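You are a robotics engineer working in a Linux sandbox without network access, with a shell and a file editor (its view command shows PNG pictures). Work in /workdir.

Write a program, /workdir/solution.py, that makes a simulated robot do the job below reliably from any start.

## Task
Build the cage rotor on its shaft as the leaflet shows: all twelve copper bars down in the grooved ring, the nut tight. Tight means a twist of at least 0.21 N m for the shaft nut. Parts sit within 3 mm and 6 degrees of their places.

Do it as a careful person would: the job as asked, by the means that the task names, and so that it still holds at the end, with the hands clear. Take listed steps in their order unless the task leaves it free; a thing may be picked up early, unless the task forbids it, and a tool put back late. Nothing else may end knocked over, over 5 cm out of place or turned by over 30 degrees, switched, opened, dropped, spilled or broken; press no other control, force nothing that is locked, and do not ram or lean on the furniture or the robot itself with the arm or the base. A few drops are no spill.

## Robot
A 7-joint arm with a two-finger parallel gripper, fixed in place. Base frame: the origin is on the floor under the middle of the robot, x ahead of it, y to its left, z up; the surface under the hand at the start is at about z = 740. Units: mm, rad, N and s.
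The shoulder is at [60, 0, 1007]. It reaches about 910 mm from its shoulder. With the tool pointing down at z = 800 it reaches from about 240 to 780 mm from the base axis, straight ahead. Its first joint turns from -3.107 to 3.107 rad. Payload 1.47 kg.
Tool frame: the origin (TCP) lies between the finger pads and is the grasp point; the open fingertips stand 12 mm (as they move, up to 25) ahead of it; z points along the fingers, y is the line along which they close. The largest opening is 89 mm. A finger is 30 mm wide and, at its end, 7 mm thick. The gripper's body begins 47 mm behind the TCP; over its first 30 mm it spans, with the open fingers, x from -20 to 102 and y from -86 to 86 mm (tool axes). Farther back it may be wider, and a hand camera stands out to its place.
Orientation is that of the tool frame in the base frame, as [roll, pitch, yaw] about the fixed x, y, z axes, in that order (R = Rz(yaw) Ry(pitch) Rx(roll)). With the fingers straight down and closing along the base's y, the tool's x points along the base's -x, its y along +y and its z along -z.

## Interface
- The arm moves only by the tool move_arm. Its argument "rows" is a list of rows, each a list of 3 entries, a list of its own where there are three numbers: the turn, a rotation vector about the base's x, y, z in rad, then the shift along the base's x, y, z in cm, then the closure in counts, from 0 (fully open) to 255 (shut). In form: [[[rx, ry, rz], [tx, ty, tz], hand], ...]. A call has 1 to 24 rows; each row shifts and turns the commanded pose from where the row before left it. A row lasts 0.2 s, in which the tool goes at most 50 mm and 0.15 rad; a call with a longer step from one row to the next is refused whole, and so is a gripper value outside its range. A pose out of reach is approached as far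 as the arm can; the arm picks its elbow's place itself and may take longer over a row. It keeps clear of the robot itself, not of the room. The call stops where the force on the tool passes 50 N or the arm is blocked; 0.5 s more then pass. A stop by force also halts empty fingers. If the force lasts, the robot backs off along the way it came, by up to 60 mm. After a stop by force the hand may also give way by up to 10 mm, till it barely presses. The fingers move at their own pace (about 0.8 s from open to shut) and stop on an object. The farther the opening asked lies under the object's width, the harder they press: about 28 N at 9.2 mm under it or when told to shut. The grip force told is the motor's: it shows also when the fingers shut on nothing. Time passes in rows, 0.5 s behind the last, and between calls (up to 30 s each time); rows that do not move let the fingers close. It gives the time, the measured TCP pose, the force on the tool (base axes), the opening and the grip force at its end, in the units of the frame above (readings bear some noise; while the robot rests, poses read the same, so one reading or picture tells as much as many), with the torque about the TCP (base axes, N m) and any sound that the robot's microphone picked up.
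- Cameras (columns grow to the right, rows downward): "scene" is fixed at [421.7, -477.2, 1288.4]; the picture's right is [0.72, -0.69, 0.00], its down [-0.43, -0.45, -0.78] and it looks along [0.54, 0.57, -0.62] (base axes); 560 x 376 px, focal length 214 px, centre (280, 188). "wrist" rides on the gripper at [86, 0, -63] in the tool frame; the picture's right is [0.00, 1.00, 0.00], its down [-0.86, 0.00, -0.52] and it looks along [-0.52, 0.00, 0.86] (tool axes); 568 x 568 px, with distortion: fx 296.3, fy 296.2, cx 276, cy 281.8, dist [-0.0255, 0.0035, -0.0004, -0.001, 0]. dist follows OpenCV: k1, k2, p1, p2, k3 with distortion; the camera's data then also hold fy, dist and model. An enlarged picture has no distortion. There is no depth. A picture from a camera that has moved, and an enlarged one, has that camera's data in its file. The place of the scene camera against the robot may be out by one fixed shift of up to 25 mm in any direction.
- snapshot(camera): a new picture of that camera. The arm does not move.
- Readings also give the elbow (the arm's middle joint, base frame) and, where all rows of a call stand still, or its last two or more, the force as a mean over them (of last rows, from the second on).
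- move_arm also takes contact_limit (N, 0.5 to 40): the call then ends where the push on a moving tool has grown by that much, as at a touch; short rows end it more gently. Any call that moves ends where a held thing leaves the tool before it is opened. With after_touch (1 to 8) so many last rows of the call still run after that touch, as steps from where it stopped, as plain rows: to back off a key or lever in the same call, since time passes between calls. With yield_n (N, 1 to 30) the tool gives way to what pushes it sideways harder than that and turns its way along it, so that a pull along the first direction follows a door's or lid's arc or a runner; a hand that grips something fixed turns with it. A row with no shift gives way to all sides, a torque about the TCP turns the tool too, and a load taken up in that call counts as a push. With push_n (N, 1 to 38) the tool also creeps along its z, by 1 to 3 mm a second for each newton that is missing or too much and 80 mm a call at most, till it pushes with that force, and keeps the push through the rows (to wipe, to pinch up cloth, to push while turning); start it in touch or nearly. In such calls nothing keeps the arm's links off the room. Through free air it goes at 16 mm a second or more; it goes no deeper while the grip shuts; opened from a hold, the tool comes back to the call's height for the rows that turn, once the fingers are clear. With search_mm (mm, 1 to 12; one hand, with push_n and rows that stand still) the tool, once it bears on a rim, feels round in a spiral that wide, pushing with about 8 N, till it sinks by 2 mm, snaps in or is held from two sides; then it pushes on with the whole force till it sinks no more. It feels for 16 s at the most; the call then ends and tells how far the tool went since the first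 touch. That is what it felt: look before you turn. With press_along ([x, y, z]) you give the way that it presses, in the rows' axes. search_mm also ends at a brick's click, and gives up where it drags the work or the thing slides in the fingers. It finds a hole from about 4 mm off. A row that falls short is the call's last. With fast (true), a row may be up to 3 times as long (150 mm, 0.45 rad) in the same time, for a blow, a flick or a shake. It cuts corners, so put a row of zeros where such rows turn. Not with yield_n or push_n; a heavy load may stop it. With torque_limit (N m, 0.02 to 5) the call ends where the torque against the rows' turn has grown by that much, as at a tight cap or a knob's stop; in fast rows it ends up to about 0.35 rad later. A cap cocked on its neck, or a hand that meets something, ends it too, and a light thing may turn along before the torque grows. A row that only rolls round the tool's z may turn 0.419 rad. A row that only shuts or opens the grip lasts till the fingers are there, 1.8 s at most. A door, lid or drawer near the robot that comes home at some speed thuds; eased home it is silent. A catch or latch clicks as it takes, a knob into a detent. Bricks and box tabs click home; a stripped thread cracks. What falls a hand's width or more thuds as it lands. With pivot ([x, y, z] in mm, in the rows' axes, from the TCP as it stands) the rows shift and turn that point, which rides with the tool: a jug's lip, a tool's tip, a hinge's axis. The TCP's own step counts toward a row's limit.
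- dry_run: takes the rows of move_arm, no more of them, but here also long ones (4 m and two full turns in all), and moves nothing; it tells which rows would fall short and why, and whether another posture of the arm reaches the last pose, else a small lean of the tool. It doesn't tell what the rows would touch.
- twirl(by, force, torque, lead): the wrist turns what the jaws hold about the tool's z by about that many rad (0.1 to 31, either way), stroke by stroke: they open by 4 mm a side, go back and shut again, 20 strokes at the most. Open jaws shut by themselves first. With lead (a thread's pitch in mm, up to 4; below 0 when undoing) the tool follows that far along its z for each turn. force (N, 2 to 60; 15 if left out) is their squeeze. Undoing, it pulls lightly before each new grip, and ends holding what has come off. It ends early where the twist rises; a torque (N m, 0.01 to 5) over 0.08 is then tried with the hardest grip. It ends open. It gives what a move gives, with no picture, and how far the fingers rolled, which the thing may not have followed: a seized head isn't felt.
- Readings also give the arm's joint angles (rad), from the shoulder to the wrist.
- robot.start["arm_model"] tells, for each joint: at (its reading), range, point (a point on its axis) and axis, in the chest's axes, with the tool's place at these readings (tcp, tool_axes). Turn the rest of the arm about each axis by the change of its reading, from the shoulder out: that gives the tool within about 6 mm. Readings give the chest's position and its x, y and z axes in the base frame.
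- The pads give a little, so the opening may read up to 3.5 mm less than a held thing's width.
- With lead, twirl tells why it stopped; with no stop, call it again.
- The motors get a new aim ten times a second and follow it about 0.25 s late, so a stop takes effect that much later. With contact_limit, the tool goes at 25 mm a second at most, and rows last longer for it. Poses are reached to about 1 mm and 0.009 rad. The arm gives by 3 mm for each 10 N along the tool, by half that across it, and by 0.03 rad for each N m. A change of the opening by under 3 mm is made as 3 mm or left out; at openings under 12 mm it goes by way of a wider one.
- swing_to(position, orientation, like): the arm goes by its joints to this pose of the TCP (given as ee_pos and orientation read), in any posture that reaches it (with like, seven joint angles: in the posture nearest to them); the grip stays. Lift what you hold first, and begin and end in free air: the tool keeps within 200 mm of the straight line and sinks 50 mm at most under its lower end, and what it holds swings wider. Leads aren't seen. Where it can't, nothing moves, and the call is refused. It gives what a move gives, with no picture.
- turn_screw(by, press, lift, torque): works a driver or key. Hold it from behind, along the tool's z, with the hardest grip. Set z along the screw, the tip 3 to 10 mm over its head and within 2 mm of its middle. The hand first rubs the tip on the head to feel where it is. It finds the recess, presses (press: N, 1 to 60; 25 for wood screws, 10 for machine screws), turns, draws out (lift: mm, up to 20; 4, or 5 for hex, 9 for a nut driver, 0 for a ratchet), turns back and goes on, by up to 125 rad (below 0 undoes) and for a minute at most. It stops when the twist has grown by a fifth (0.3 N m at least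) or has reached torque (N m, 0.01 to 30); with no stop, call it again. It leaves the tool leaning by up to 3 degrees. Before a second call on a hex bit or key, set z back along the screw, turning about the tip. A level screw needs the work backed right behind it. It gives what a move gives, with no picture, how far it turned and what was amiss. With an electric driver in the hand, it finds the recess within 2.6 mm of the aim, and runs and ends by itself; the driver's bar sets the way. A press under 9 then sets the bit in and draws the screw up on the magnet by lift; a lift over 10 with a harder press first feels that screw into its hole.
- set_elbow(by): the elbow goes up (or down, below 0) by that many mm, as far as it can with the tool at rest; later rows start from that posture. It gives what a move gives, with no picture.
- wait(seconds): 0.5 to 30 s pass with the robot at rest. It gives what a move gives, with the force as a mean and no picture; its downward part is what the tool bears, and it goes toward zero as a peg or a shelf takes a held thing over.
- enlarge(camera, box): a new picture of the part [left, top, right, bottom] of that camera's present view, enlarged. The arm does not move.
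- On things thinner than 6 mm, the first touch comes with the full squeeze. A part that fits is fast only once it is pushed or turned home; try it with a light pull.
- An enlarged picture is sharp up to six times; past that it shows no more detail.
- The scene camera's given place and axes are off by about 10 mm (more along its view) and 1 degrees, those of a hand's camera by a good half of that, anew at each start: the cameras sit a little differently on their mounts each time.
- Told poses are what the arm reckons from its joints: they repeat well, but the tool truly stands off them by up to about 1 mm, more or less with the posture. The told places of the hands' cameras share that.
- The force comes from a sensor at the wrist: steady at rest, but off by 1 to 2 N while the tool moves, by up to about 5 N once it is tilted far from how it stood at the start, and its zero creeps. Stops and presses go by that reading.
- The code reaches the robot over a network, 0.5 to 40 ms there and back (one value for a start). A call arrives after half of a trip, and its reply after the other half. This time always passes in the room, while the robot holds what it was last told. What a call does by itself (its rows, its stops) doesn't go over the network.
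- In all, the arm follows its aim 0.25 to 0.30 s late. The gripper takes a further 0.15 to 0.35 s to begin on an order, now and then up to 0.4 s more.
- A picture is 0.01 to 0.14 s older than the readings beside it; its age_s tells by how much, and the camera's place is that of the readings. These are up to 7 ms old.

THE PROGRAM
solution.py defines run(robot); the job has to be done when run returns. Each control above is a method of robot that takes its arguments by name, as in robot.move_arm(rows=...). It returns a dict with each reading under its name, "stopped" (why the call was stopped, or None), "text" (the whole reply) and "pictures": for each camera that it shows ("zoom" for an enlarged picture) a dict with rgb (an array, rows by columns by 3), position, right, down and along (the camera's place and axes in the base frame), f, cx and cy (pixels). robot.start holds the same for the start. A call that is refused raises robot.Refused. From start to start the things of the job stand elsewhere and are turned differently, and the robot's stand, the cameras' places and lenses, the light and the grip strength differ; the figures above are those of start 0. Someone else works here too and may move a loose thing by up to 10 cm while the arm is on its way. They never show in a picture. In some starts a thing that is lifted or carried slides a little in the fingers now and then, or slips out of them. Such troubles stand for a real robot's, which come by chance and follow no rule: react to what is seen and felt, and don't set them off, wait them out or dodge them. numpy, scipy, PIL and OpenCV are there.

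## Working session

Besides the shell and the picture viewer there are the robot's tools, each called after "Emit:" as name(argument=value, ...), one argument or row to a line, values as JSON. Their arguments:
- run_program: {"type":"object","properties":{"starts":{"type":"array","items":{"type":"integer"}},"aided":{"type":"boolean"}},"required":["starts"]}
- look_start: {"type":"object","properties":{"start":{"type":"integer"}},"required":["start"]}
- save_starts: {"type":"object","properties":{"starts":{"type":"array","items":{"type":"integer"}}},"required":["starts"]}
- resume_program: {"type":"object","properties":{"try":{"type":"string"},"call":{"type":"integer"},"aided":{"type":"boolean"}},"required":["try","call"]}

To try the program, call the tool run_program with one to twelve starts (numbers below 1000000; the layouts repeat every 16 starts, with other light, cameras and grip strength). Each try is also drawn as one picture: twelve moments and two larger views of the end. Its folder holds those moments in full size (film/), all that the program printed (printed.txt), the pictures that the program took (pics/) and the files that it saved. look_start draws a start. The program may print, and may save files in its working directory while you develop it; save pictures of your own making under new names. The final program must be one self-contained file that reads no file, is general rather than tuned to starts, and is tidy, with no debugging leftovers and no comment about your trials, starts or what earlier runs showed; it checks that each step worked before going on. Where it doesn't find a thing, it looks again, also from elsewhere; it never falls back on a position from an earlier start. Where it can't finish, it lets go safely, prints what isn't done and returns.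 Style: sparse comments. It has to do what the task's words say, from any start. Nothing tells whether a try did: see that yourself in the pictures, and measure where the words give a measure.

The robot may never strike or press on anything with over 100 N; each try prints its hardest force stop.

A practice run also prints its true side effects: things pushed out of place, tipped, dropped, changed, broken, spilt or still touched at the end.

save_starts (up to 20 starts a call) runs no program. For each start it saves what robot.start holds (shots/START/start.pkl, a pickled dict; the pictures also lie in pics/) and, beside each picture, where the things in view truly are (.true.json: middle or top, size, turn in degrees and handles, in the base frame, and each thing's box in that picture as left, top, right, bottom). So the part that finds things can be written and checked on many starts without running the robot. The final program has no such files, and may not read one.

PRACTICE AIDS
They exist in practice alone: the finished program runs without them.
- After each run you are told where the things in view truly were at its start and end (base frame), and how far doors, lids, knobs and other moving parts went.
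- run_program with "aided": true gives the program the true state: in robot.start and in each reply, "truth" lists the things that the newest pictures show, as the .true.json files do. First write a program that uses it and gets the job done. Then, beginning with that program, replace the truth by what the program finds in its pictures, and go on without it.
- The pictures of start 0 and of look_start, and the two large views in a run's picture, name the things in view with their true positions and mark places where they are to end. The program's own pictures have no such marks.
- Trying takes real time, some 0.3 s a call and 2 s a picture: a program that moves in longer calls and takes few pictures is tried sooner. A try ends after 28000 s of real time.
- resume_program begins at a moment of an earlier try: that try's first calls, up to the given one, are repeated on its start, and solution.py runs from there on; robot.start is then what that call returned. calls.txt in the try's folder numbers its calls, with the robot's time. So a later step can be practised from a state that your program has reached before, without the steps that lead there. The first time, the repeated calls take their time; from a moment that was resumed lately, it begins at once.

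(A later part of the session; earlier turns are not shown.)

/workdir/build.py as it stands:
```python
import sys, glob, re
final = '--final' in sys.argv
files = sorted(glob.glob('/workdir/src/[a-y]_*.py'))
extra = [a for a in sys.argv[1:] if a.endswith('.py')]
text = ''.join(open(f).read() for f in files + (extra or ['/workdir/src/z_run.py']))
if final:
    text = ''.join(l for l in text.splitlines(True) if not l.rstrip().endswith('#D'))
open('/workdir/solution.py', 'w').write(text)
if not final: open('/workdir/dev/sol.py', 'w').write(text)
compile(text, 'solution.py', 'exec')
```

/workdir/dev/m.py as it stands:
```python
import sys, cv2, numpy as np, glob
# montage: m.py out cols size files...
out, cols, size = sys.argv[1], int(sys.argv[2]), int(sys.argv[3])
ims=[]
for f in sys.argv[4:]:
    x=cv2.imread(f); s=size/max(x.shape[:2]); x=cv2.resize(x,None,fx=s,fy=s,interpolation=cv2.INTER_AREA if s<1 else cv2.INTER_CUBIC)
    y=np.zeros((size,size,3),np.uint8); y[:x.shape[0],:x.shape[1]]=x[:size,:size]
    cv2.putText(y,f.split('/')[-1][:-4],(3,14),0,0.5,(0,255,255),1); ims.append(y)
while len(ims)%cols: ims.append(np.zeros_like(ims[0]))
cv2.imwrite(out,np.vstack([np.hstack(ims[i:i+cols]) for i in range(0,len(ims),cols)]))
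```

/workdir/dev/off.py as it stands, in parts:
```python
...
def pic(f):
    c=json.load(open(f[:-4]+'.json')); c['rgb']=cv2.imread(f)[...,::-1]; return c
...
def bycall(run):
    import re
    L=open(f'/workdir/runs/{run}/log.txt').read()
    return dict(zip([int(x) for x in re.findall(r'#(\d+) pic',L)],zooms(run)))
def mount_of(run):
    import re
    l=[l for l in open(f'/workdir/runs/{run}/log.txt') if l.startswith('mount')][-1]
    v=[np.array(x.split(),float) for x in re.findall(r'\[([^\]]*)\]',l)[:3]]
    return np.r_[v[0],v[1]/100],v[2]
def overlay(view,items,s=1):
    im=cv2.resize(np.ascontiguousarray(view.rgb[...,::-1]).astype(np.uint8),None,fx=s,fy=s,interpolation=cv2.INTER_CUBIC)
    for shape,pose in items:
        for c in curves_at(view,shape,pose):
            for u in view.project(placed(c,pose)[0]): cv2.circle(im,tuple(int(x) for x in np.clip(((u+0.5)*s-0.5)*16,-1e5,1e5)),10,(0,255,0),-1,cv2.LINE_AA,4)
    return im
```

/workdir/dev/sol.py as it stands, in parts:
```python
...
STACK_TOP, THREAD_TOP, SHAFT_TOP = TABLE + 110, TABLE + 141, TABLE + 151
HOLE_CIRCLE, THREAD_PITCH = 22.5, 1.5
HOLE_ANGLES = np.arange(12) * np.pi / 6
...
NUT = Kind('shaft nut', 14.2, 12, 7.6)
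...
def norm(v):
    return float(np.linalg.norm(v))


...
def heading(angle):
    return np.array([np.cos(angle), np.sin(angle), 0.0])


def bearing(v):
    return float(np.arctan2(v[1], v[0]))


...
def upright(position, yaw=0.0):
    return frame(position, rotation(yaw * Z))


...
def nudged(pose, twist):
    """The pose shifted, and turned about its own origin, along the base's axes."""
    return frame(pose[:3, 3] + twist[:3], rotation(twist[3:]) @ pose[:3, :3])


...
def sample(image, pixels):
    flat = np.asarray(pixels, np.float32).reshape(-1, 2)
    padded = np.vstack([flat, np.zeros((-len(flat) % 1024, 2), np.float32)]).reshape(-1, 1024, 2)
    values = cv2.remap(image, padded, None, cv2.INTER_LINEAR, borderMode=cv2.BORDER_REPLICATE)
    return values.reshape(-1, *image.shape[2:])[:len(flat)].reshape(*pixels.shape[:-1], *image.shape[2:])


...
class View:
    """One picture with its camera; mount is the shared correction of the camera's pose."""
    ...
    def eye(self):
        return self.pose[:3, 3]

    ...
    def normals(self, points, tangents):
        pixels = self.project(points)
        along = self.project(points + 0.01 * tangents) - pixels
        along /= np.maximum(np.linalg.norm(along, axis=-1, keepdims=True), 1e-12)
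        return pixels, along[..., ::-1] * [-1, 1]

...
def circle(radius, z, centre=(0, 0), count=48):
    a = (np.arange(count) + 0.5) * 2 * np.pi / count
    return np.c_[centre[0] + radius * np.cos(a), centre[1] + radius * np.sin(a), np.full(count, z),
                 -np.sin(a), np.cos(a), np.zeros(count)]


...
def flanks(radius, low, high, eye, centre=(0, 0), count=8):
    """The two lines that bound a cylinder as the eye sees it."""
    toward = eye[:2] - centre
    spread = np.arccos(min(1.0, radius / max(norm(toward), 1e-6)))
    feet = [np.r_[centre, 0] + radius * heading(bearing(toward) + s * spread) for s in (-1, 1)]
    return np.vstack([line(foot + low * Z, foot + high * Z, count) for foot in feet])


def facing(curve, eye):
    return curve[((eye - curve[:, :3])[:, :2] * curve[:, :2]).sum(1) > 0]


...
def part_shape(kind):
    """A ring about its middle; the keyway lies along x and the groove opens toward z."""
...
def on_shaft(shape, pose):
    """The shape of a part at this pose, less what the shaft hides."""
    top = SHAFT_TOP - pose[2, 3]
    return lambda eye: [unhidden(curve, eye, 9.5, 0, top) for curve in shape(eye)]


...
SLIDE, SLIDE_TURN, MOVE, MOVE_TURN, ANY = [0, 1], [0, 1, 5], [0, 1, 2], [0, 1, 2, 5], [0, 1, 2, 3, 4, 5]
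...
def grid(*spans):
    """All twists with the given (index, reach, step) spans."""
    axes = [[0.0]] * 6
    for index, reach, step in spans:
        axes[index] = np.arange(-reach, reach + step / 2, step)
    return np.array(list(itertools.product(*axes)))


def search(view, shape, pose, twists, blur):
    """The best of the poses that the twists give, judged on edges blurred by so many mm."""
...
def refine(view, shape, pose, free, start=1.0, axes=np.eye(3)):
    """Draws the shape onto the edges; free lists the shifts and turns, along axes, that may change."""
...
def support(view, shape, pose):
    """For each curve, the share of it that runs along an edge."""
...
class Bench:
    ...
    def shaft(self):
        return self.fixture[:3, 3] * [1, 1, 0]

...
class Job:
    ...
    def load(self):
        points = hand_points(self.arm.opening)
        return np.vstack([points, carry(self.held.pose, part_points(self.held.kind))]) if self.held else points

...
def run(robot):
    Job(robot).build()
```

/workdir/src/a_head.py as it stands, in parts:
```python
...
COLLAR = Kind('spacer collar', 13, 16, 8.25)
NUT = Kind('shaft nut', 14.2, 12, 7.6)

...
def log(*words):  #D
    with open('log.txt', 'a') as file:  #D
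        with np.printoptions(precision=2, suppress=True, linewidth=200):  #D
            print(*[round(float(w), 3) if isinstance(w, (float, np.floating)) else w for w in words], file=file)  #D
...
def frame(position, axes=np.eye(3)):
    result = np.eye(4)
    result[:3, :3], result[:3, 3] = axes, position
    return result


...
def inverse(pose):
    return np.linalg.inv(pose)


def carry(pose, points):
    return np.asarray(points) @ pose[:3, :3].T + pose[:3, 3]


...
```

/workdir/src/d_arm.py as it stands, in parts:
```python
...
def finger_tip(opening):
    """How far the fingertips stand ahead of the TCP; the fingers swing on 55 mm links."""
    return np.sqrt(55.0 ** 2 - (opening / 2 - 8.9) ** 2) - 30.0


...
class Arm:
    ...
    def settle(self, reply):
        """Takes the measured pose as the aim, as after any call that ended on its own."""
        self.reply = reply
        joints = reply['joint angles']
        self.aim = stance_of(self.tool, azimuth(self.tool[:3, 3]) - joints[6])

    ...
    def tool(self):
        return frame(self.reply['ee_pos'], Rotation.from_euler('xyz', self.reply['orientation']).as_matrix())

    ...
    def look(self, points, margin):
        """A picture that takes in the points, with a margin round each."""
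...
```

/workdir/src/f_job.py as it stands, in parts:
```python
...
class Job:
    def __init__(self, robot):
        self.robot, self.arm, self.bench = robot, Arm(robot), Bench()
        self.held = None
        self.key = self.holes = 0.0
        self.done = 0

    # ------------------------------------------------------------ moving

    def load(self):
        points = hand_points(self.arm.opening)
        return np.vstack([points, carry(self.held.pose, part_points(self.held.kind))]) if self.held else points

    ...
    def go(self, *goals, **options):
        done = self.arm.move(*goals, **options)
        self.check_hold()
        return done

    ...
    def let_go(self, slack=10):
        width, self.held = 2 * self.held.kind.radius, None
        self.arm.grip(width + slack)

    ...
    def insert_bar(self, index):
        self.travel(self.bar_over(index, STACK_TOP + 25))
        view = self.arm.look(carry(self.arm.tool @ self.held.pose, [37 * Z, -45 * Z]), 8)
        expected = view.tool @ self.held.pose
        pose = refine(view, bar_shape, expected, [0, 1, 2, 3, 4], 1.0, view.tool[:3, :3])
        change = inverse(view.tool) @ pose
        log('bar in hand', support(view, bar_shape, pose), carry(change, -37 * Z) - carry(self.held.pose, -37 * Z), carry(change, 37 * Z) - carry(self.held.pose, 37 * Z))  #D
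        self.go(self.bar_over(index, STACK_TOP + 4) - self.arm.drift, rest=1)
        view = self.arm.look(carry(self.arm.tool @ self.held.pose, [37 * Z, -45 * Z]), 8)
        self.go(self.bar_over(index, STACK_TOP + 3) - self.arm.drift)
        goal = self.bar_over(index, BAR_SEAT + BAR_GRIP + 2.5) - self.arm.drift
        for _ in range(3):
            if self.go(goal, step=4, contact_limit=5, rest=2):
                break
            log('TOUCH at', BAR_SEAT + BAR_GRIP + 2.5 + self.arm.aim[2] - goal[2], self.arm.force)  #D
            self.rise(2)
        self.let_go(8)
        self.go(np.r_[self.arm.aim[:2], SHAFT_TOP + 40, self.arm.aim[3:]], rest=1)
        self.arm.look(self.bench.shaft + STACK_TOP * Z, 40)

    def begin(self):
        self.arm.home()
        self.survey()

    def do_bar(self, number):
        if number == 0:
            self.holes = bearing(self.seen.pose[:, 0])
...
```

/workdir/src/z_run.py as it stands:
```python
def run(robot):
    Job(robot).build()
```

```bash
cd /workdir/dev && sed -n '/STEP 6 /,/STEP 7 /p;/STEP 9 /,/STEP 10 /p' ../runs/008_start0/log.txt | cut -c1-200; python3 - <<'E'
from off import *
import subprocess
b=bycall('008_start0')
print([n for n in b if 131<n<=146 or n>355])
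ks=[n for n in b if 131<n<=146]+[n for n in b if n>360][:4]
subprocess.run(['python3','m.py','../v/a.png','3','440']+[b[i] for i in ks])
E
```

```text
=== STEP 6 after call 131
  #132 t216 mv [ 663.94 -371.15  865.68   -2.93    0.      0.  ] err [-0.74 -1.55 -0.58] F [-0.6  0.   0.1] op 18.9 0.2
  #133 pic drift [-0.97 -1.73 -0.44 -0.25  0.33 -0.23]
bar 0 [ 0.8  -0.06  0.  ] [1. 1.]
  #134 t218 mv [ 665.71 -369.48  831.13   -2.93   -0.      0.  ] err [-1.01 -1.12 -0.23] F [-0.4  0.1  0.2] op 18.9 0.1
  #135 t220 mv [ 665.71 -369.48  831.13   -2.93   -0.      0.  ] err [-1.01 -1.12 -0.23] F [-0.2  0.   0.1] op 6.0 26.3
  #136 pic drift [-0.67 -1.11  0.09  0.32  0.01  0.15]
  #137 t222 mv [ 665.71 -369.48  871.13   -2.93   -0.      0.  ] err [-1.11 -1.42 -1.93] F [-0.4 -0.1  0.4] op 6.0 26.8
  #138 t224 mv [648.25 -80.96 959.68  -2.93   0.     0.  ] err [-1.55 -0.64 -1.98] F [-0.4 -0.2 -0.1] op 6.0 26.8
  #139 pic drift [-1.49 -0.78 -1.78  0.39 -0.29 -0.08]
bar in hand [1.   0.88 1.  ] [-10.09  -1.14  18.97] [-25.01  -1.48  20.49]
  #140 t226 mv [649.74 -80.18 940.46  -2.93   0.     0.  ] err [-0.74 -1.22  0.74] F [-0.5  0.  -0.1] op 6.0 26.9
  #141 pic drift [-0.92 -1.26  0.81 -0.02  0.01 -0.35]
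  #142 t227 mv [649.17 -79.7  936.87  -2.93  -0.     0.  ] err [-0.27 -1.8  -0.37] F [-0.3  0.1  0.1] op 6.0 26.7
  #143 t230 mv [649.17 -79.7  887.37  -2.93  -0.     0.  ] err [-0.67 -1.1   0.03] F [-0.5  0.  -0.2] op 6.0 27.5
  #144 t232 mv [649.17 -79.7  887.37  -2.93  -0.     0.  ] err [-0.57 -1.1   0.13] F [-0.4 -0.2  0. ] op 14.1 0.0
  #145 t233 mv [649.17 -79.7  931.    -2.93  -0.     0.  ] err [-0.47 -1.6   0.8 ] F [-0.6 -0.2  0.1] op 14.1 0.0
  #146 pic drift [-0.63 -1.43  1.09 -0.42  0.29 -0.65]
=== STEP 7 after call 146
=== STEP 9 after call 176
  #177 t272 mv [ 655.94 -279.96  865.68   -1.58    0.      0.  ] err [-1.34 -1.54 -0.18] F [-0.4  0.  -0.1] op 18.9 0.1
  #178 pic drift [-0.77 -1.94  0.02 -0.49  0.01 -0.09]
bar 3 [0.12 0.69 0.  ] [1.   0.96]
  #179 t274 mv [ 656.83 -277.33  830.67   -1.57   -0.      0.  ] err [-1.13 -0.17 -0.47] F [-0.2  0.   0.2] op 18.9 0.1
  #180 t275 mv [ 656.83 -277.33  830.67   -1.57   -0.      0.  ] err [-1.13 -0.17 -0.47] F [-0.2  0.2  0.3] op 6.0 26.8
  #181 pic drift [-0.78 -0.61 -0.23 -0.09 -0.05 -0.25]
  #182 t277 mv [ 656.83 -277.33  870.67   -1.57   -0.      0.  ] err [-1.63 -1.07 -2.17] F [-0.4  0.1 -0.1] op 6.0 27.3
  #183 t280 mv [ 675.4  -107.6   959.68   -1.58    0.      0.  ] err [-1.2  -1.8  -0.38] F [-0.2  0.  -0.2] op 6.0 27.2
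  #184 pic drift [-0.65 -2.13 -0.48  0.08  0.13 -0.04]
bar in hand [0.98 0.88 1.  ] [-5.75 -0.77 14.71] [-19.5   -1.29  16.01]
  #185 t280 mv [ 676.05 -105.47  939.16   -1.58   -0.      0.  ] err [-1.45 -1.13 -0.86] F [-0.4  0.1 -0.2] op 6.0 26.8
  #186 pic drift [-1.11 -1.59 -0.8   0.18  0.21 -0.09]
  #187 t281 mv [ 676.51 -106.    938.49   -1.58   -0.      0.  ] err [-1.01 -1.2  -0.39] F [-0.4  0.  -0.1] op 6.0 27.7
  #188 t283 mv [ 676.51 -106.    888.99   -1.58   -0.      0.  ] err [-1.21 -0.6  43.81] F [-0.4  0.9 -0.3] op 6.0 26.8 stopped in row 4: the force on the tool changed by as much as was aske
TOUCH at 847.337 [-0.4  0.9 -0.3]
  #189 t283 mv [ 676.51 -106.    934.82   -1.58   -0.      0.  ] err [-1.01 -1.3   0.48] F [-0.4  0.1  0. ] op 6.0 26.9
  #190 t287 mv [ 676.51 -106.    888.99   -1.58   -0.      0.  ] err [-1.21 -0.3   2.71] F [-0.3  1.   1.3] op 6.0 27.2 stopped in row 14: the force on the tool changed by as much as was ask
TOUCH at 806.242 [-0.3  1.   1.3]
  #191 t288 mv [ 676.51 -106.    893.73   -1.58   -0.      0.  ] err [-1.51 -0.4  -0.43] F [-0.4  0.4  0. ] op 6.0 27.5
  #192 t289 mv [ 676.51 -106.    888.99   -1.58   -0.      0.  ] err [-1.41 -0.1  -0.49] F [-0.1  0.6  0.1] op 6.0 27.0
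  #193 t290 mv [ 676.51 -106.    888.99   -1.58   -0.      0.  ] err [-1.41 -0.2  -0.59] F [-0.4  0.1  0.1] op 14.1 0.1
  #194 t291 mv [ 676.51 -106.    931.     -1.58   -0.      0.  ] err [-0.91 -0.2   0.  ] F [-0.3 -0.1 -0.1] op 14.1 0.1
  #195 pic drift [-0.66 -0.91  0.08  0.33  0.2  -0.24]
=== STEP 10 after call 195
[133, 136, 139, 141, 146, 356, 361, 363, 365, 368, 369, 370, 372, 373, 374, 376, 377, 378, 380, 382, 385, 386, 387, 389, 390, 391, 393, 394, 395, 397, 399, 402, 403, 404, 406, 407, 408, 410, 411, 412]
```

View /workdir/v/a.png

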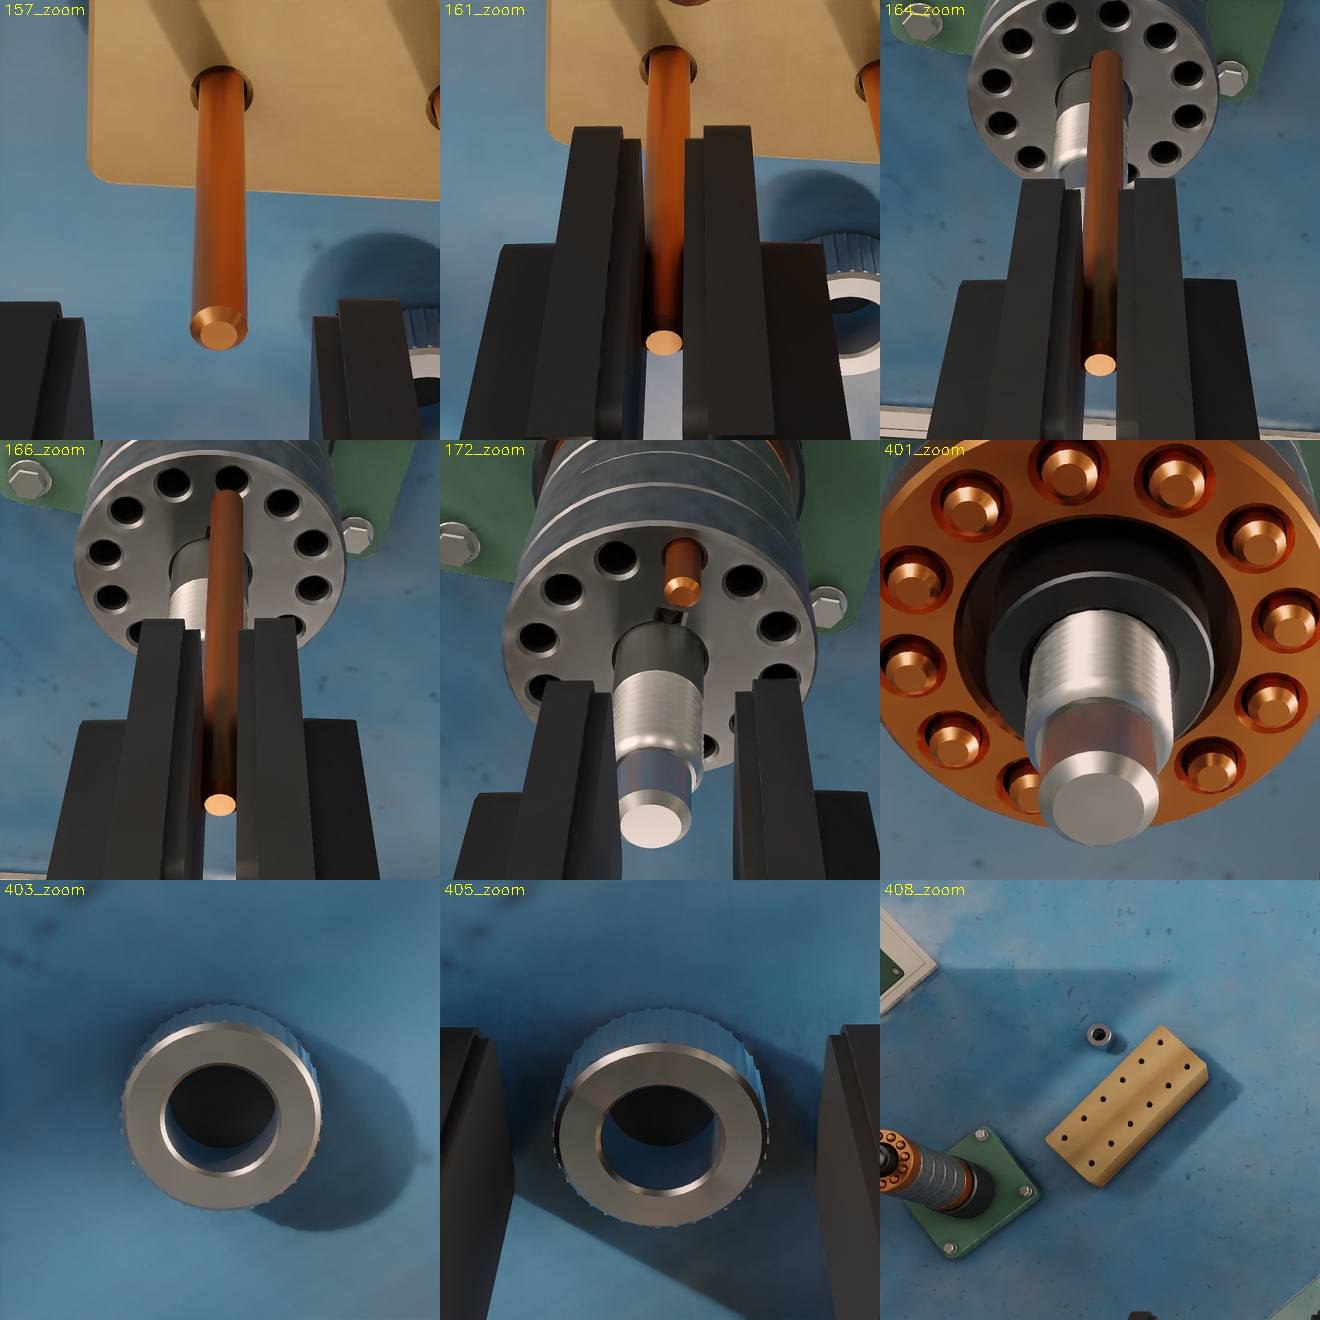

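```bash
cd /workdir/dev && cat > r.py <<'E'
from off import *
run='008_start0'
b=bycall(run); m,f=mount_of(run)
def profile(v,c,z,rs,sector=None):
    out=[]
    for r in rs:
        cur=circle(r,0,count=120); pts=cur[:,:3]+np.r_[c,z]
        px,n=v.normals(pts,cur[:,3:])
        g=np.linalg.norm(sample(v.tones,px+0.7*n)-sample(v.tones,px-0.7*n),axis=1)
        out.append(np.mean(np.minimum(g,1.0)))
    return np.array(out)
vs=[View(pic(b[n]),m) for n in (363,365,380,382)]
from scipy.optimize import minimize
for r0 in (8.2,9,14.2,15):
    best=None
    for z0 in (751,752,753,754,755):
        res=minimize(lambda p:-sum(profile(v,p[:2],p[2],[p[3]])[0] for v in vs),[735.6,-321.3,z0,r0],method='Nelder-Mead',options=dict(initial_simplex=np.array([735.6,-321.3,z0,r0])+np.vstack([np.zeros(4),0.3*np.eye(4)])))
        print(r0,z0,res.x,round(res.fun,2))
E
python3 r.py; grep -h -i -A3 "nut" ../shots/0/pics/*scene.true.json | head -c 600; python3 - <<'E'
import json,glob
for f in sorted(glob.glob('/workdir/shots/*/pics/*.true.json')):
    d=json.load(open(f))
    for t in (d if isinstance(d,list) else d.get('things',d)):
        if isinstance(t,dict) and ('nut' in str(t) or 'collar' in str(t)): print(f[14:40],t); break
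E
```

```text
8.2 751 [ 735.44 -321.32  752.07    8.24] -3.56
8.2 752 [ 735.56 -321.42  752.33    8.22] -3.5
8.2 753 [ 735.76 -321.48  752.58    8.19] -3.29
8.2 754 [ 735.55 -321.29  752.94    8.82] -2.94
8.2 755 [ 736.32 -321.99  754.48    8.4 ] -3.0
9 751 [ 735.51 -321.27  751.92    8.34] -3.35
9 752 [ 735.45 -321.32  752.07    8.23] -3.56
9 753 [ 735.62 -321.33  753.13    8.8 ] -2.94
9 754 [ 735.72 -321.59  752.51    8.3 ] -3.3
9 755 [ 736.41 -321.88  755.29    8.09] -2.57
14.2 751 [ 735.34 -321.26  751.46   14.62] -3.13
14.2 752 [ 735.41 -321.26  751.76   14.58] -3.1
14.2 753 [ 735.89 -321.63  752.61   14.34] -2.95
14.2 754 [ 735.54 -321.35  752.94   13.72] -2.93
14.2 755 [ 735.98 -321.45  753.66   13.72] -2.61
15 751 [ 735.3  -321.28  751.42   14.62] -3.12
15 752 [ 735.49 -321.36  751.95   14.57] -3.09
15 753 [ 736.3  -321.8   753.32   14.3 ] -2.78
15 754 [ 735.91 -321.65  752.66   14.34] -2.95
15 755 [ 736.87 -322.03  754.45   14.29] -2.27
/1/pics/000_scene.true.jso {'name': 'spacer collar', 'centre': [677.0, -484.0, 748.0], 'size': [26.0, 26.0, 16.0], 'yaw': -172.0, 'tilt': 0, 'foot_top_z': [740.0, 756.0], 'box': [151, 155, 159, 161]}
/1/pics/000_wrist.true.jso {'name': 'spacer collar', 'centre': [677.0, -484.0, 748.0], 'size': [26.0, 26.0, 16.0], 'yaw': -172.0, 'tilt': 0, 'foot_top_z': [740.0, 756.0]}
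```

```bash
cd /workdir && sed -i "s/NUT = Kind('shaft nut', 14.2, 12, 7.6)/NUT = Kind('shaft nut', 14.5, 13, 8.15)/" src/a_head.py && python3 build.py && cd dev && cat > b.py <<'E'
from off import *
import re
run='008_start0'
b=bycall(run); m,f=mount_of(run)
import pickle
st=pickle.load(open(f'/workdir/runs/{run}/state_131.pkl','rb'))
cam=st['arm'][2]['camera']; m=st['arm'][2]['mount']
def shape(eye):
    return [flanks(3,-35,3,eye,count=30), circle(2,37,count=24), facing(circle(3,-36,count=40),eye)[:]]
L=open(f'/workdir/runs/{run}/log.txt').read().split('\n')
ns=[int(re.search(r'#(\d+)',L[i-1]).group(1)) for i,l in enumerate(L) if l.startswith('bar in hand')]
held=frame([-5,0,finger_tip(6)-14+37],np.diag([1.,-1,-1]))
ims=[]
for n in ns:
  for k in (n,n+2):
    v=View(pic(b[k]),m); tool=v.told@inverse(cam)
    out=[]
    for free in ([0,2,4],[0,1,2,3,4]):
        p=refine(v,shape,tool@held,[0,1,3],1.0,tool[:3,:3])
        for _ in range(2): p=refine(v,shape,p,free,0.6,tool[:3,:3])
        c=inverse(tool)@p
        out+=[carry(c,37*Z)-carry(held,37*Z),carry(c,-37*Z)-carry(held,-37*Z)]
    print(k,*out,support(v,shape,p))
    if len(ims)<3: ims.append(overlay(v,[(shape,p)]))
cv2.imwrite('../v/a.png',np.hstack(ims))
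E
python3 b.py
```

```text
139 [-0.06 -0.03  0.48] [-0.12 -0.33  0.48] [-1.08 -0.09  1.35] [-0.61 -0.37  1.35] [0.98 1.   1.  ]
141 [-0.02 -0.04  0.44] [-0.1  -0.27  0.44] [-0.97 -0.11  1.26] [-0.55 -0.3   1.25] [0.98 1.   1.  ]
154 [ 0.08 -0.01  0.56] [ 0.51 -0.36  0.56] [-0.84 -0.08  1.36] [ 0.08 -0.39  1.35] [0.98 1.   1.  ]
156 [ 0.01 -0.    0.62] [ 0.53 -0.32  0.62] [-1.02 -0.08  1.51] [ 0.04 -0.35  1.5 ] [0.98 1.   1.  ]
169 [-1.79  0.    0.56] [-0.23 -0.47  0.54] [-2.18 -0.06  0.89] [-0.4  -0.44  0.86] [0.97 0.92 1.  ]
171 [-1.54  0.    0.35] [-0.08 -0.42  0.34] [-1.62 -0.04  0.42] [-0.11 -0.38  0.4 ] [0.97 0.92 1.  ]
184 [-0.04 -0.05  0.64] [ 1.56 -0.32  0.63] [-0.28 -0.09  0.85] [ 1.45 -0.3   0.83] [1. 1. 1.]
186 [ 0.01 -0.05  0.6 ] [ 1.63 -0.31  0.58] [-0.07 -0.09  0.66] [ 1.6  -0.27  0.64] [1. 1. 1.]
203 [-0.68 -0.07  0.61] [ 0.38 -0.11  0.6 ] [-1.33 -0.13  1.17] [ 0.07 -0.12  1.16] [0.98 1.   1.  ]
205 [-0.73 -0.08  0.66] [ 0.4  -0.08  0.65] [-1.34 -0.13  1.18] [ 0.12 -0.1   1.16] [0.98 1.   1.  ]
218 [-1.29 -0.04  1.08] [ 0.82 -0.38  1.05] [-2.04 -0.13  1.73] [ 0.48 -0.36  1.69] [0.98 1.   1.  ]
220 [-0.92 -0.04  0.77] [ 1.04 -0.32  0.74] [-1.11 -0.08  0.93] [ 0.95 -0.3   0.9 ] [0.98 1.   1.  ]
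233 [-1.53 -0.13  0.61] [-0.64  0.3   0.6 ] [-2.48 -0.22  1.41] [-1.08  0.29  1.4 ] [0.97 1.   1.  ]
235 [-1.46 -0.13  0.55] [-0.57  0.27  0.54] [-2.29 -0.2   1.26] [-0.96  0.26  1.24] [0.97 1.   1.  ]
248 [-1.67 -0.12  1.21] [0.34 0.03 1.18] [-2.54 -0.2   1.96] [-0.06  0.02  1.92] [0.98 1.   1.  ]
250 [-1.3  -0.06  0.9 ] [ 0.57 -0.03  0.87] [-2.09 -0.15  1.57] [ 0.21 -0.01  1.53] [0.98 1.   1.  ]
263 [-0.8  -0.15  0.54] [-0.    0.25  0.53] [-1.4  -0.2   1.05] [-0.29  0.23  1.05] [0.98 1.   1.  ]
265 [-0.96 -0.15  0.68] [-0.07  0.22  0.67] [-1.63 -0.21  1.25] [-0.38  0.21  1.24] [0.98 1.   1.  ]
278 [ 0.13 -0.03  0.99] [ 0.86 -0.04  0.98] [-1.34 -0.15  2.26] [ 0.17 -0.08  2.25] [0.98 1.   1.  ]
280 [ 0.15 -0.04  0.97] [ 0.9  -0.03  0.97] [-1.24 -0.15  2.18] [ 0.24 -0.08  2.17] [1. 1. 1.]
295 [-1.24 -0.11  0.57] [ 0.09 -0.13  0.56] [-1.56 -0.15  0.84] [-0.05 -0.13  0.83] [0.97 1.   1.  ]
297 [-0.98 -0.12  0.35] [ 0.07 -0.12  0.34] [-0.92 -0.12  0.29] [ 0.1  -0.1   0.28] [0.97 1.   0.95]
310 [-1.17 -0.04  0.63] [ 0.33 -0.27  0.62] [-1.61 -0.1   1.01] [ 0.14 -0.26  0.99] [0.97 1.   0.95]
312 [-1.05  0.01  0.54] [ 0.41 -0.29  0.52] [-1.19 -0.05  0.65] [ 0.35 -0.25  0.63] [0.97 1.   0.95]
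```

```bash
cd /workdir && python3 - <<'E'
p='src/f_job.py'; s=open(p).read()
s=s.replace("""        self.held = None
        for _ in range(4):
            reply = self.robot.twirl(by=31, force=20, torque=0.3, lead=THREAD_PITCH)
            self.arm.calls += 1  #D
            log(reply['text'], reply.keys())  #D
            self.arm.settle(reply)
            if 'twist' in reply['text'] and 'rose' in reply['text']:
                break
""","""        self.let_go(8)
        self.arm.look(self.bench.shaft + THREAD_TOP * Z, 25)
        self.go(np.r_[self.bench.shaft[:2] - self.arm.drift[:2], self.arm.aim[2:4], 0, 0], rest=1)
        for _ in range(4):
            reply = self.robot.twirl(by=15, force=20, torque=0.3, lead=THREAD_PITCH)
            self.arm.calls += 1  #D
            log(self.arm.calls, reply['text'], reply.keys())  #D
            self.arm.settle(reply)
            self.arm.look(self.bench.shaft + THREAD_TOP * Z, 25)
""")
open(p,'w').write(s)
E
python3 dev/resume.py 008_start0 361; sed -n 360,363p runs/008_start0/calls.txt
```

```text
360 500.4 s move_arm
361 500.4 s enlarge
362 503.2 s move_arm
363 503.2 s enlarge
```

Emit:
resume_program(
  try="008_start0",
  call=361,
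)

```text
start 0: the program ran to its end; ended at 714 s after 37 calls; force stops 0; side effects: none; picture: runs/009_start0/film.png
truly, at the start (base frame, mm): grooved end ring middle [659.0, 48.0, 745.0], turned -156.0 degrees; lamination pack middle [847.0, 275.0, 747.0], turned -41.0 degrees; lamination pack middle [567.0, 151.0, 747.0], turned -30.0 degrees; lamination pack middle [698.0, 235.0, 747.0], turned -113.0 degrees; lamination pack middle [837.0, -74.0, 747.0], turned 176.0 degrees; copper bar middle [603.0, -218.0, 783.0], turned -82.0 degrees; copper bar middle [608.0, -249.0, 783.0], turned -82.0 degrees; copper bar middle [612.0, -281.0, 783.0], turned -82.0 degrees; copper bar middle [616.0, -313.0, 783.0], turned -82.0 degrees; copper bar middle [621.0, -345.0, 783.0], turned -82.0 degrees; copper bar middle [625.0, -376.0, 783.0], turned -82.0 degrees; copper bar middle [647.0, -212.0, 783.0], turned -82.0 degrees; copper bar middle [651.0, -244.0, 783.0], turned -82.0 degrees; copper bar middle [656.0, -275.0, 783.0], turned -82.0 degrees; copper bar middle [660.0, -307.0, 783.0], turned -82.0 degrees; copper bar middle [664.0, -339.0, 783.0], turned -82.0 degrees
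truly, at the end (base frame, mm): grooved end ring middle [675.0, -80.0, 789.0], turned -168.0 degrees; lamination pack middle [675.0, -80.0, 843.0], turned -90.0 degrees; lamination pack middle [675.0, -80.0, 801.0], turned -91.0 degrees; lamination pack middle [675.0, -80.0, 815.0], turned -90.0 degrees; lamination pack middle [675.0, -80.0, 829.0], turned -90.0 degrees; copper bar middle [664.0, -61.0, 825.0], turned -74.0 degrees; copper bar middle [675.0, -58.0, 825.0], turned -80.0 degrees; copper bar middle [687.0, -61.0, 825.0], turned -86.0 degrees; copper bar middle [695.0, -69.0, 825.0], turned -76.0 degrees; copper bar middle [698.0, -80.0, 825.0], turned -78.0 degrees; copper bar middle [695.0, -92.0, 825.0], turned -89.0 degrees; copper bar middle [686.0, -100.0, 825.0], turned -78.0 degrees; copper bar middle [675.0, -102.0, 825.0], turned -78.0 degrees; copper bar middle [664.0, -100.0, 825.0], turned -85.0 degrees; copper bar middle [655.0, -91.0, 825.0], turned -78.0 degrees; copper bar middle [652.0, -80.0, 825.0], turned -91.0 degrees
```

```bash
cd /workdir; ls -dt runs/* | head -2; cut -c1-420 runs/009_start0/log.txt | grep -v "^\(joint\|elbow\|chest\|orientation\|joints\)"
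```

```text
runs/009_start0
runs/008_start0
=== STEP 20 after call 361
grasp shaft nut 8.838 13.598 [ 730.71 -319.02  767.79   -0.44   -0.09   -0.19] 45.0
  #362 t503 mv [ 730.71 -319.02  857.79   -0.44   -0.09   -0.19] err [-1.61 -0.58  2.01] F [-0.8  0.1  0.5] op 45.6 0.1
  #363 pic drift [-0.9  -0.81  2.02  0.36 -0.28  0.09]
flat shaft nut [ 735.71 -321.43  747.79] [ 0.35 -0.2   1.79] 0.958
grasp shaft nut 8.838 13.913 [ 731.07 -319.22  767.79   -0.44   -0.09   -0.19] 45.0
  #364 t508 mv [ 731.97 -318.41  765.78   -0.45   -0.09   -0.19] err [-1.87 -1.19  1.52] F [-0.7  0.5  0.4] op 45.6 0.0
  #365 pic drift [-1.07 -1.28  1.45  0.61  0.21 -0.16]
flat shaft nut [ 735.62 -321.44  746.59] [-0.09 -0.01  0.59] 0.969
  #366 t510 mv [ 731.97 -318.41  765.78   -0.45   -0.09   -0.19] err [-1.97 -1.49  1.92] F [-1.   0.   0.9] op 29.1 25.7
  #367 t511 mv [ 731.07 -319.22  857.79   -0.44   -0.09   -0.19] err [-2.17 -1.38  2.11] F [-0.6  0.3  0.1] op 29.1 25.8
  #368 t513 mv [ 482.57 -328.09  782.73   -0.66   -0.12   -0.17] err [-1.67 -1.31  1.67] F [-0.8  0.5  0.1] op 29.1 26.1
  #369 t515 mv [ 482.57 -328.09  766.23   -0.66   -0.12   -0.17] err [-2.07 -1.51  1.57] F [-0.9  0.5  0.5] op 29.1 25.7
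  #370 t516 mv [ 482.57 -328.09  766.23   -0.66   -0.12   -0.17] err [-2.07 -1.51  1.57] F [-0.7  0.3  0.2] op 38.7 0.1
  #371 t517 mv [ 482.57 -328.09  826.23   -0.66   -0.12   -0.17] err [-2.07 -1.11  1.57] F [-0.8  0.6  0. ] op 38.7 0.0
grasp shaft nut 0.0 53.126 [ 486.6  -331.08  766.71   -0.66   -0.     -0.  ] 45.0
  #372 t519 mv [ 486.6  -331.08  856.71   -0.66    0.      0.  ] err [-2.9  -1.32  2.19] F [-0.7  0.3  0.1] op 44.7 0.0
  #373 pic drift [-2.04 -1.5   2.21  0.59  0.28 -0.01]
flat shaft nut [ 485.02 -332.27  745.25] [-1.58 -1.19 -1.25] 0.917
grasp shaft nut 0.0 54.243 [ 485.02 -332.27  766.71   -0.66   -0.     -0.  ] 45.0
  #374 t524 mv [ 487.06 -330.77  764.5    -0.67   -0.      0.  ] err [-2.06 -1.83  1.9 ] F [-0.7  0.3  0.3] op 44.7 0.1
  #375 pic drift [-1.41 -2.26  1.75  0.66  0.49 -0.09]
flat shaft nut [ 485.54 -332.95  746.61] [ 0.52 -0.67  0.11] 0.979
  #376 t525 mv [ 487.06 -330.77  764.5    -0.67   -0.      0.  ] err [-2.26 -1.93  1.8 ] F [-0.7  0.1  0.1] op 29.1 25.2
  #377 t527 mv [ 485.02 -332.27  856.71   -0.66    0.      0.  ] err [-2.62 -1.03  1.79] F [-0.6  0.6 -0.4] op 29.1 25.4
  #378 t530 mv [675.77 -80.16 927.25  -0.13   0.     0.  ] err [-2.67 -1.54  1.25] F [-0.6  0.3 -0.2] op 29.1 24.8
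  #379 pic drift [-1.82 -1.63  1.37  0.32  0.35  0.03]
in hand shaft nut 0.962 [-1.91 -0.14 21.36] [-1.79 -0.14  1.61] [ 0.32 -1.68  0.01]
   line up [ 2.97  1.45 -5.71 -0.15 -0.64 -1.44]
  #380 t531 mv [678.74 -78.71 921.54  -0.13  -0.01  -0.03] err [-2.94 -1.89  1.36] F [-0.8  0.4 -0.4] op 29.1 25.1
  #381 pic drift [-1.99 -2.07  1.58  0.49  0.22  0.12]
in hand shaft nut 0.981 [-2.04 -0.15 21.49] [-0.13 -0.01  0.12] [-0.11 -0.04  0.  ]
   line up [ 0.27  0.38 -0.09 -0.09  0.15 -0.09]
  #382 t532 mv [679.01 -78.33 921.45  -0.13  -0.01  -0.03] err [-2.61 -1.37  1.25] F [-0.8  0.4 -0.3] op 29.1 25.2
  #383 pic drift [-1.78 -1.66  1.1   0.65 -0.1   0.34]
in hand shaft nut 0.974 [-1.71 -0.13 21.2 ] [ 0.33  0.02 -0.29] [0.08 0.24 0.  ]
   line up [-0.43 -0.34  0.18 -0.09  0.12  0.11]
  #384 t533 mv [678.58 -78.66 921.64  -0.14  -0.01  -0.03] err [-2.78 -2.04  0.96] F [-0.8  0.5 -0.3] op 29.1 25.1
  #385 t535 mv [678.58 -78.66 904.64  -0.14  -0.01  -0.03] err [-2.78 -1.94  1.36] F [-0.8  0.3 -0.1] op 29.1 24.7
=== STEP 21 after call 385
  #386 t536 mv [678.58 -78.66 904.64  -0.14  -0.01  -0.03] err [-2.78 -1.94  1.36] F [-0.7  0.3  0.3] op 38.1 0.1
  #387 pic drift [-1.63 -1.89  1.29  0.84 -0.26  0.08]
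  #388 t537 mv [677.27 -78.21 904.64  -0.14   0.     0.  ] err [-2.57 -1.09  0.96] F [-0.6  0.3  0.1] op 38.1 0.2
389 time: 590.3
ee_pos: [674.6, -80.7, 903.5]
force: [-0.5, 0.2, 0.0]
mean force: [-0.73, 0.25, -0.05]
moment: [-0.04, -0.08, -0.01]
opening: 43.5
finger_force: 0.0
fingers rolled: 14.992
strokes: 6 dict_keys(['stopped', 'text', 'time', 'ee_pos', 'orientation', 'force', 'mean force', 'moment', 'opening', 'finger_force', 'joint angles', 'elbow', 'chest position', 'chest axes', 'fingers rolled', 'strokes', 'pictures'])
  #390 pic drift [ 0.05  0.21  0.15  0.03 -0.2   0.04]
391 time: 652.8
ee_pos: [674.7, -80.3, 900.8]
force: [-0.9, 0.1, 0.2]
mean force: [-1.01, 0.25, -0.01]
moment: [-0.04, -0.13, 0.0]
opening: 42.9
finger_force: 0.1
fingers rolled: 14.992
strokes: 6 dict_keys(['stopped', 'text', 'time', 'ee_pos', 'orientation', 'force', 'mean force', 'moment', 'opening', 'finger_force', 'joint angles', 'elbow', 'chest position', 'chest axes', 'fingers rolled', 'strokes', 'pictures'])
  #392 pic drift [ 0.14 -0.46 -0.09  0.21 -0.19 -0.13]
393 time: 699.6
ee_pos: [674.1, -80.3, 899.8]
force: [-0.8, 0.0, -0.2]
mean force: [-0.89, 0.14, -0.17]
moment: [-0.02, -0.12, -0.01]
opening: 42.9
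finger_force: 0.1
fingers rolled: 7.941
strokes: 5
stopped: the twist at the wrist rose to the torque asked for dict_keys(['stopped', 'text', 'time', 'ee_pos', 'orientation', 'force', 'mean force', 'moment', 'opening', 'finger_force', 'joint angles', 'elbow', 'chest position', 'chest axes', 'fingers rolled', 'strokes', 'pictures'])
  #394 pic drift [ 0.76  0.09 -0.16  0.02 -0.08 -0.24]
395 time: 712.1
ee_pos: [674.8, -79.9, 900.0]
force: [-0.9, 0.2, -0.2]
mean force: [-0.49, 0.21, 1.11]
moment: [-0.06, -0.13, -0.01]
opening: 43.5
finger_force: 0.0
fingers rolled: 0.017
strokes: 2
stopped: the twist at the wrist rose to the torque asked for dict_keys(['stopped', 'text', 'time', 'ee_pos', 'orientation', 'force', 'mean force', 'moment', 'opening', 'finger_force', 'joint angles', 'elbow', 'chest position', 'chest axes', 'fingers rolled', 'strokes', 'pictures'])
  #396 pic drift [ 0.5  -0.55 -0.08  0.09 -0.13 -0.33]
  #397 t714 mv [674.8  -79.9  950.    -0.64   0.01  -0.02] err [-0.3 -0.4  0. ] F [-0.8  0.1 -0.3] op 37.5 0.1
  #398 pic drift [ 0.43 -0.64 -0.11  0.07 -0.14 -0.37]
```

```bash
cd /workdir && python3 dev/m.py v/a.png 3 440 $(ls runs/009_start0/pics/*zoom.png | tail -7 | sed -n '1,4p;6,7p'); ls runs/009_start0/; cat runs/009_start0/printed.txt | tail -5
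```

```text
calls.txt
film
film.png
log.txt
pics
printed.txt
solution.py
state_361.pkl
state_385.pkl
```

View /workdir/v/a.png

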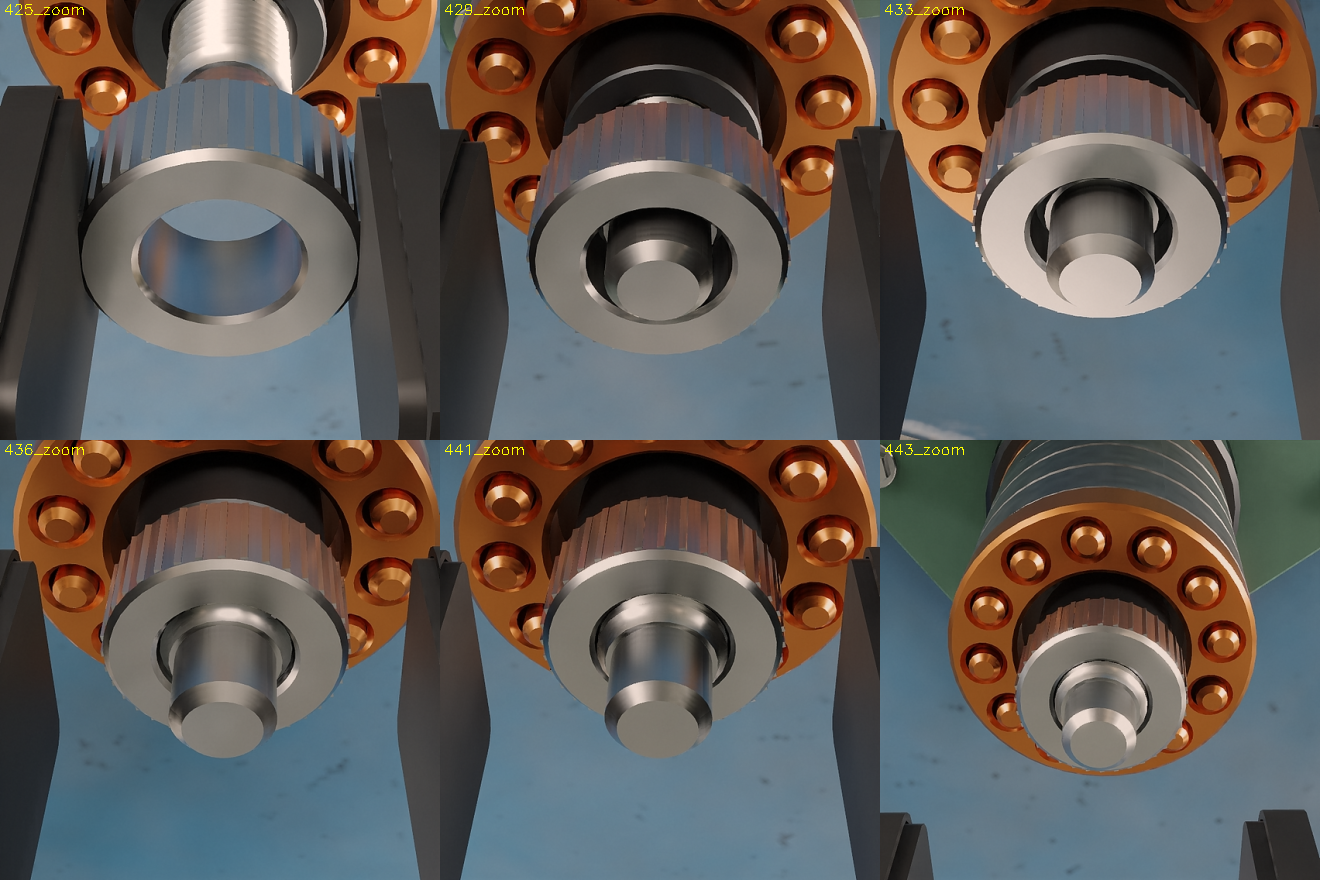

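View /workdir/runs/009_start0/film.png

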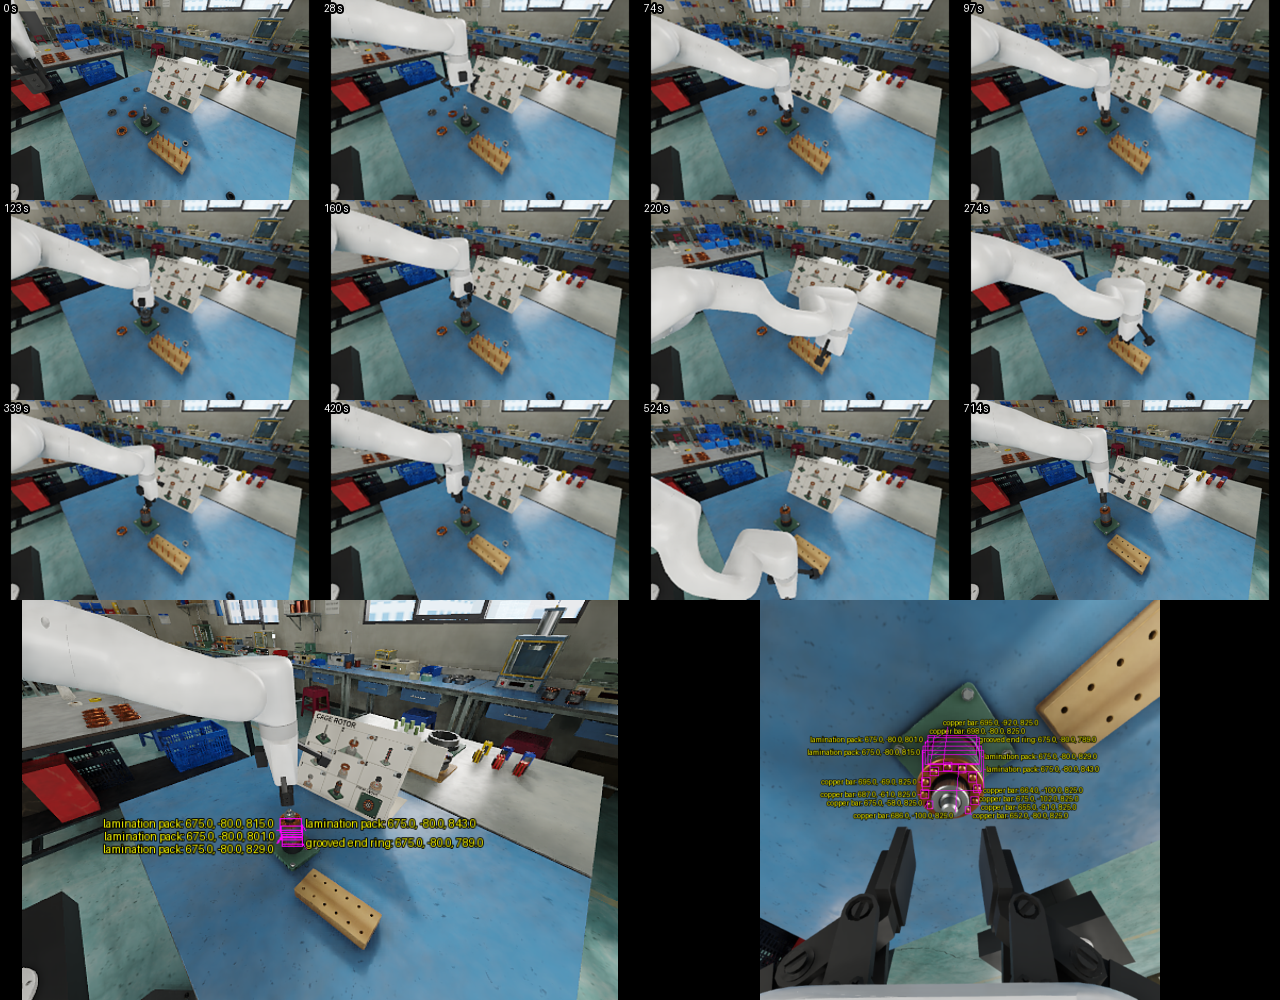

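```bash
cd /workdir
nproc; cd dev && cat > b2.py <<'E'
from off import *
import re,pickle
run='008_start0'
b=bycall(run)
st=pickle.load(open(f'/workdir/runs/{run}/state_146.pkl','rb'))
cam=st['arm'][2]['camera']; m=st['arm'][2]['mount']; fx=st['bench'][2]['fixture']; holes=st['holes']
L=open(f'/workdir/runs/{run}/log.txt').read().split('\n')
ns=[int(re.search(r'#(\d+)',L[i-1]).group(1)) for i,l in enumerate(L) if l.startswith('bar in hand')]
for n in ns:
    v=View(pic(b[n+2]),m); tool=v.told@inverse(cam); yaw=bearing(tool[:,0])
    near=[a for a in HOLE_ANGLES if np.cos(a+holes-yaw)>0.2]
    shape=lambda eye:[np.vstack([circle(3.3,6.2,HOLE_CIRCLE*heading(a)[:2],24) for a in near]), facing(circle(29,6.2,count=96),eye)]
    w=upright(np.r_[fx[:2,3],843],holes)
    p=refine(v,shape,w,SLIDE,0.7); d=p[:3,3]-w[:3,3]
    print(n,round(yaw,2),d[:2],(tool[:3,:3].T@d)[:2],support(v,shape,p))
run='009_start0'
for n,f in bycall(run).items():
    if n<387: continue
    v=View(pic(f),m); w=upright(np.r_[fx[:2,3],872.5])
    shape=on_shaft(part_shape(NUT),w)
    p=search(v,shape,nudged(w,np.r_[6*Z,0,0,0]),grid((2,10,0.5)),0.4); p=refine(v,shape,p,MOVE,0.5)
    print(n,p[:3,3]-w[:3,3],support(v,shape,p))
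E
python3 b2.py
```

```text
2
139 -2.93 [0.41 0.13] [-0.42  0.04] [0.97 1.  ]
154 -2.63 [0.17 0.23] [-0.26  0.12] [0.86 1.  ]
169 -2.1 [0.21 0.01] [-0.12 -0.18] [0.8 1. ]
184 -1.58 [-0.11  0.11] [-0.11  0.11] [0.79 1.  ]
203 -1.06 [-0.34  0.31] [-0.44  0.14] [0.78 1.  ]
218 -0.53 [-0.1   0.45] [-0.31 -0.34] [0.8 1. ]
233 -0.01 [-0.44  0.25] [-0.44 -0.25] [0.78 1.  ]
248 0.51 [-0.22  0.06] [-0.17 -0.16] [0.8 1. ]
263 1.04 [-0.31 -0.09] [-0.23 -0.22] [0.82 1.  ]
278 1.56 [-0.15 -0.4 ] [-0.4  -0.15] [0.81 1.  ]
295 2.09 [ 0.34 -0.48] [-0.58  0.06] [0.72 1.  ]
310 2.61 [ 0.39 -0.31] [-0.5  -0.07] [0.66 1.  ]
387 [ 0.21  0.1  15.85] [0.47 0.21]
390 [ 0.64 -0.    9.1 ] [0.98 0.86]
392 [-0.81 -0.17  5.77] [0.96 0.73]
394 [-0.27 -0.37  1.8 ] [0.96 0.93]
396 [-0.26  0.48 -0.9 ] [0.98 0.93]
398 [ 0.04 -0.44 -0.05] [0.98 0.79]
```

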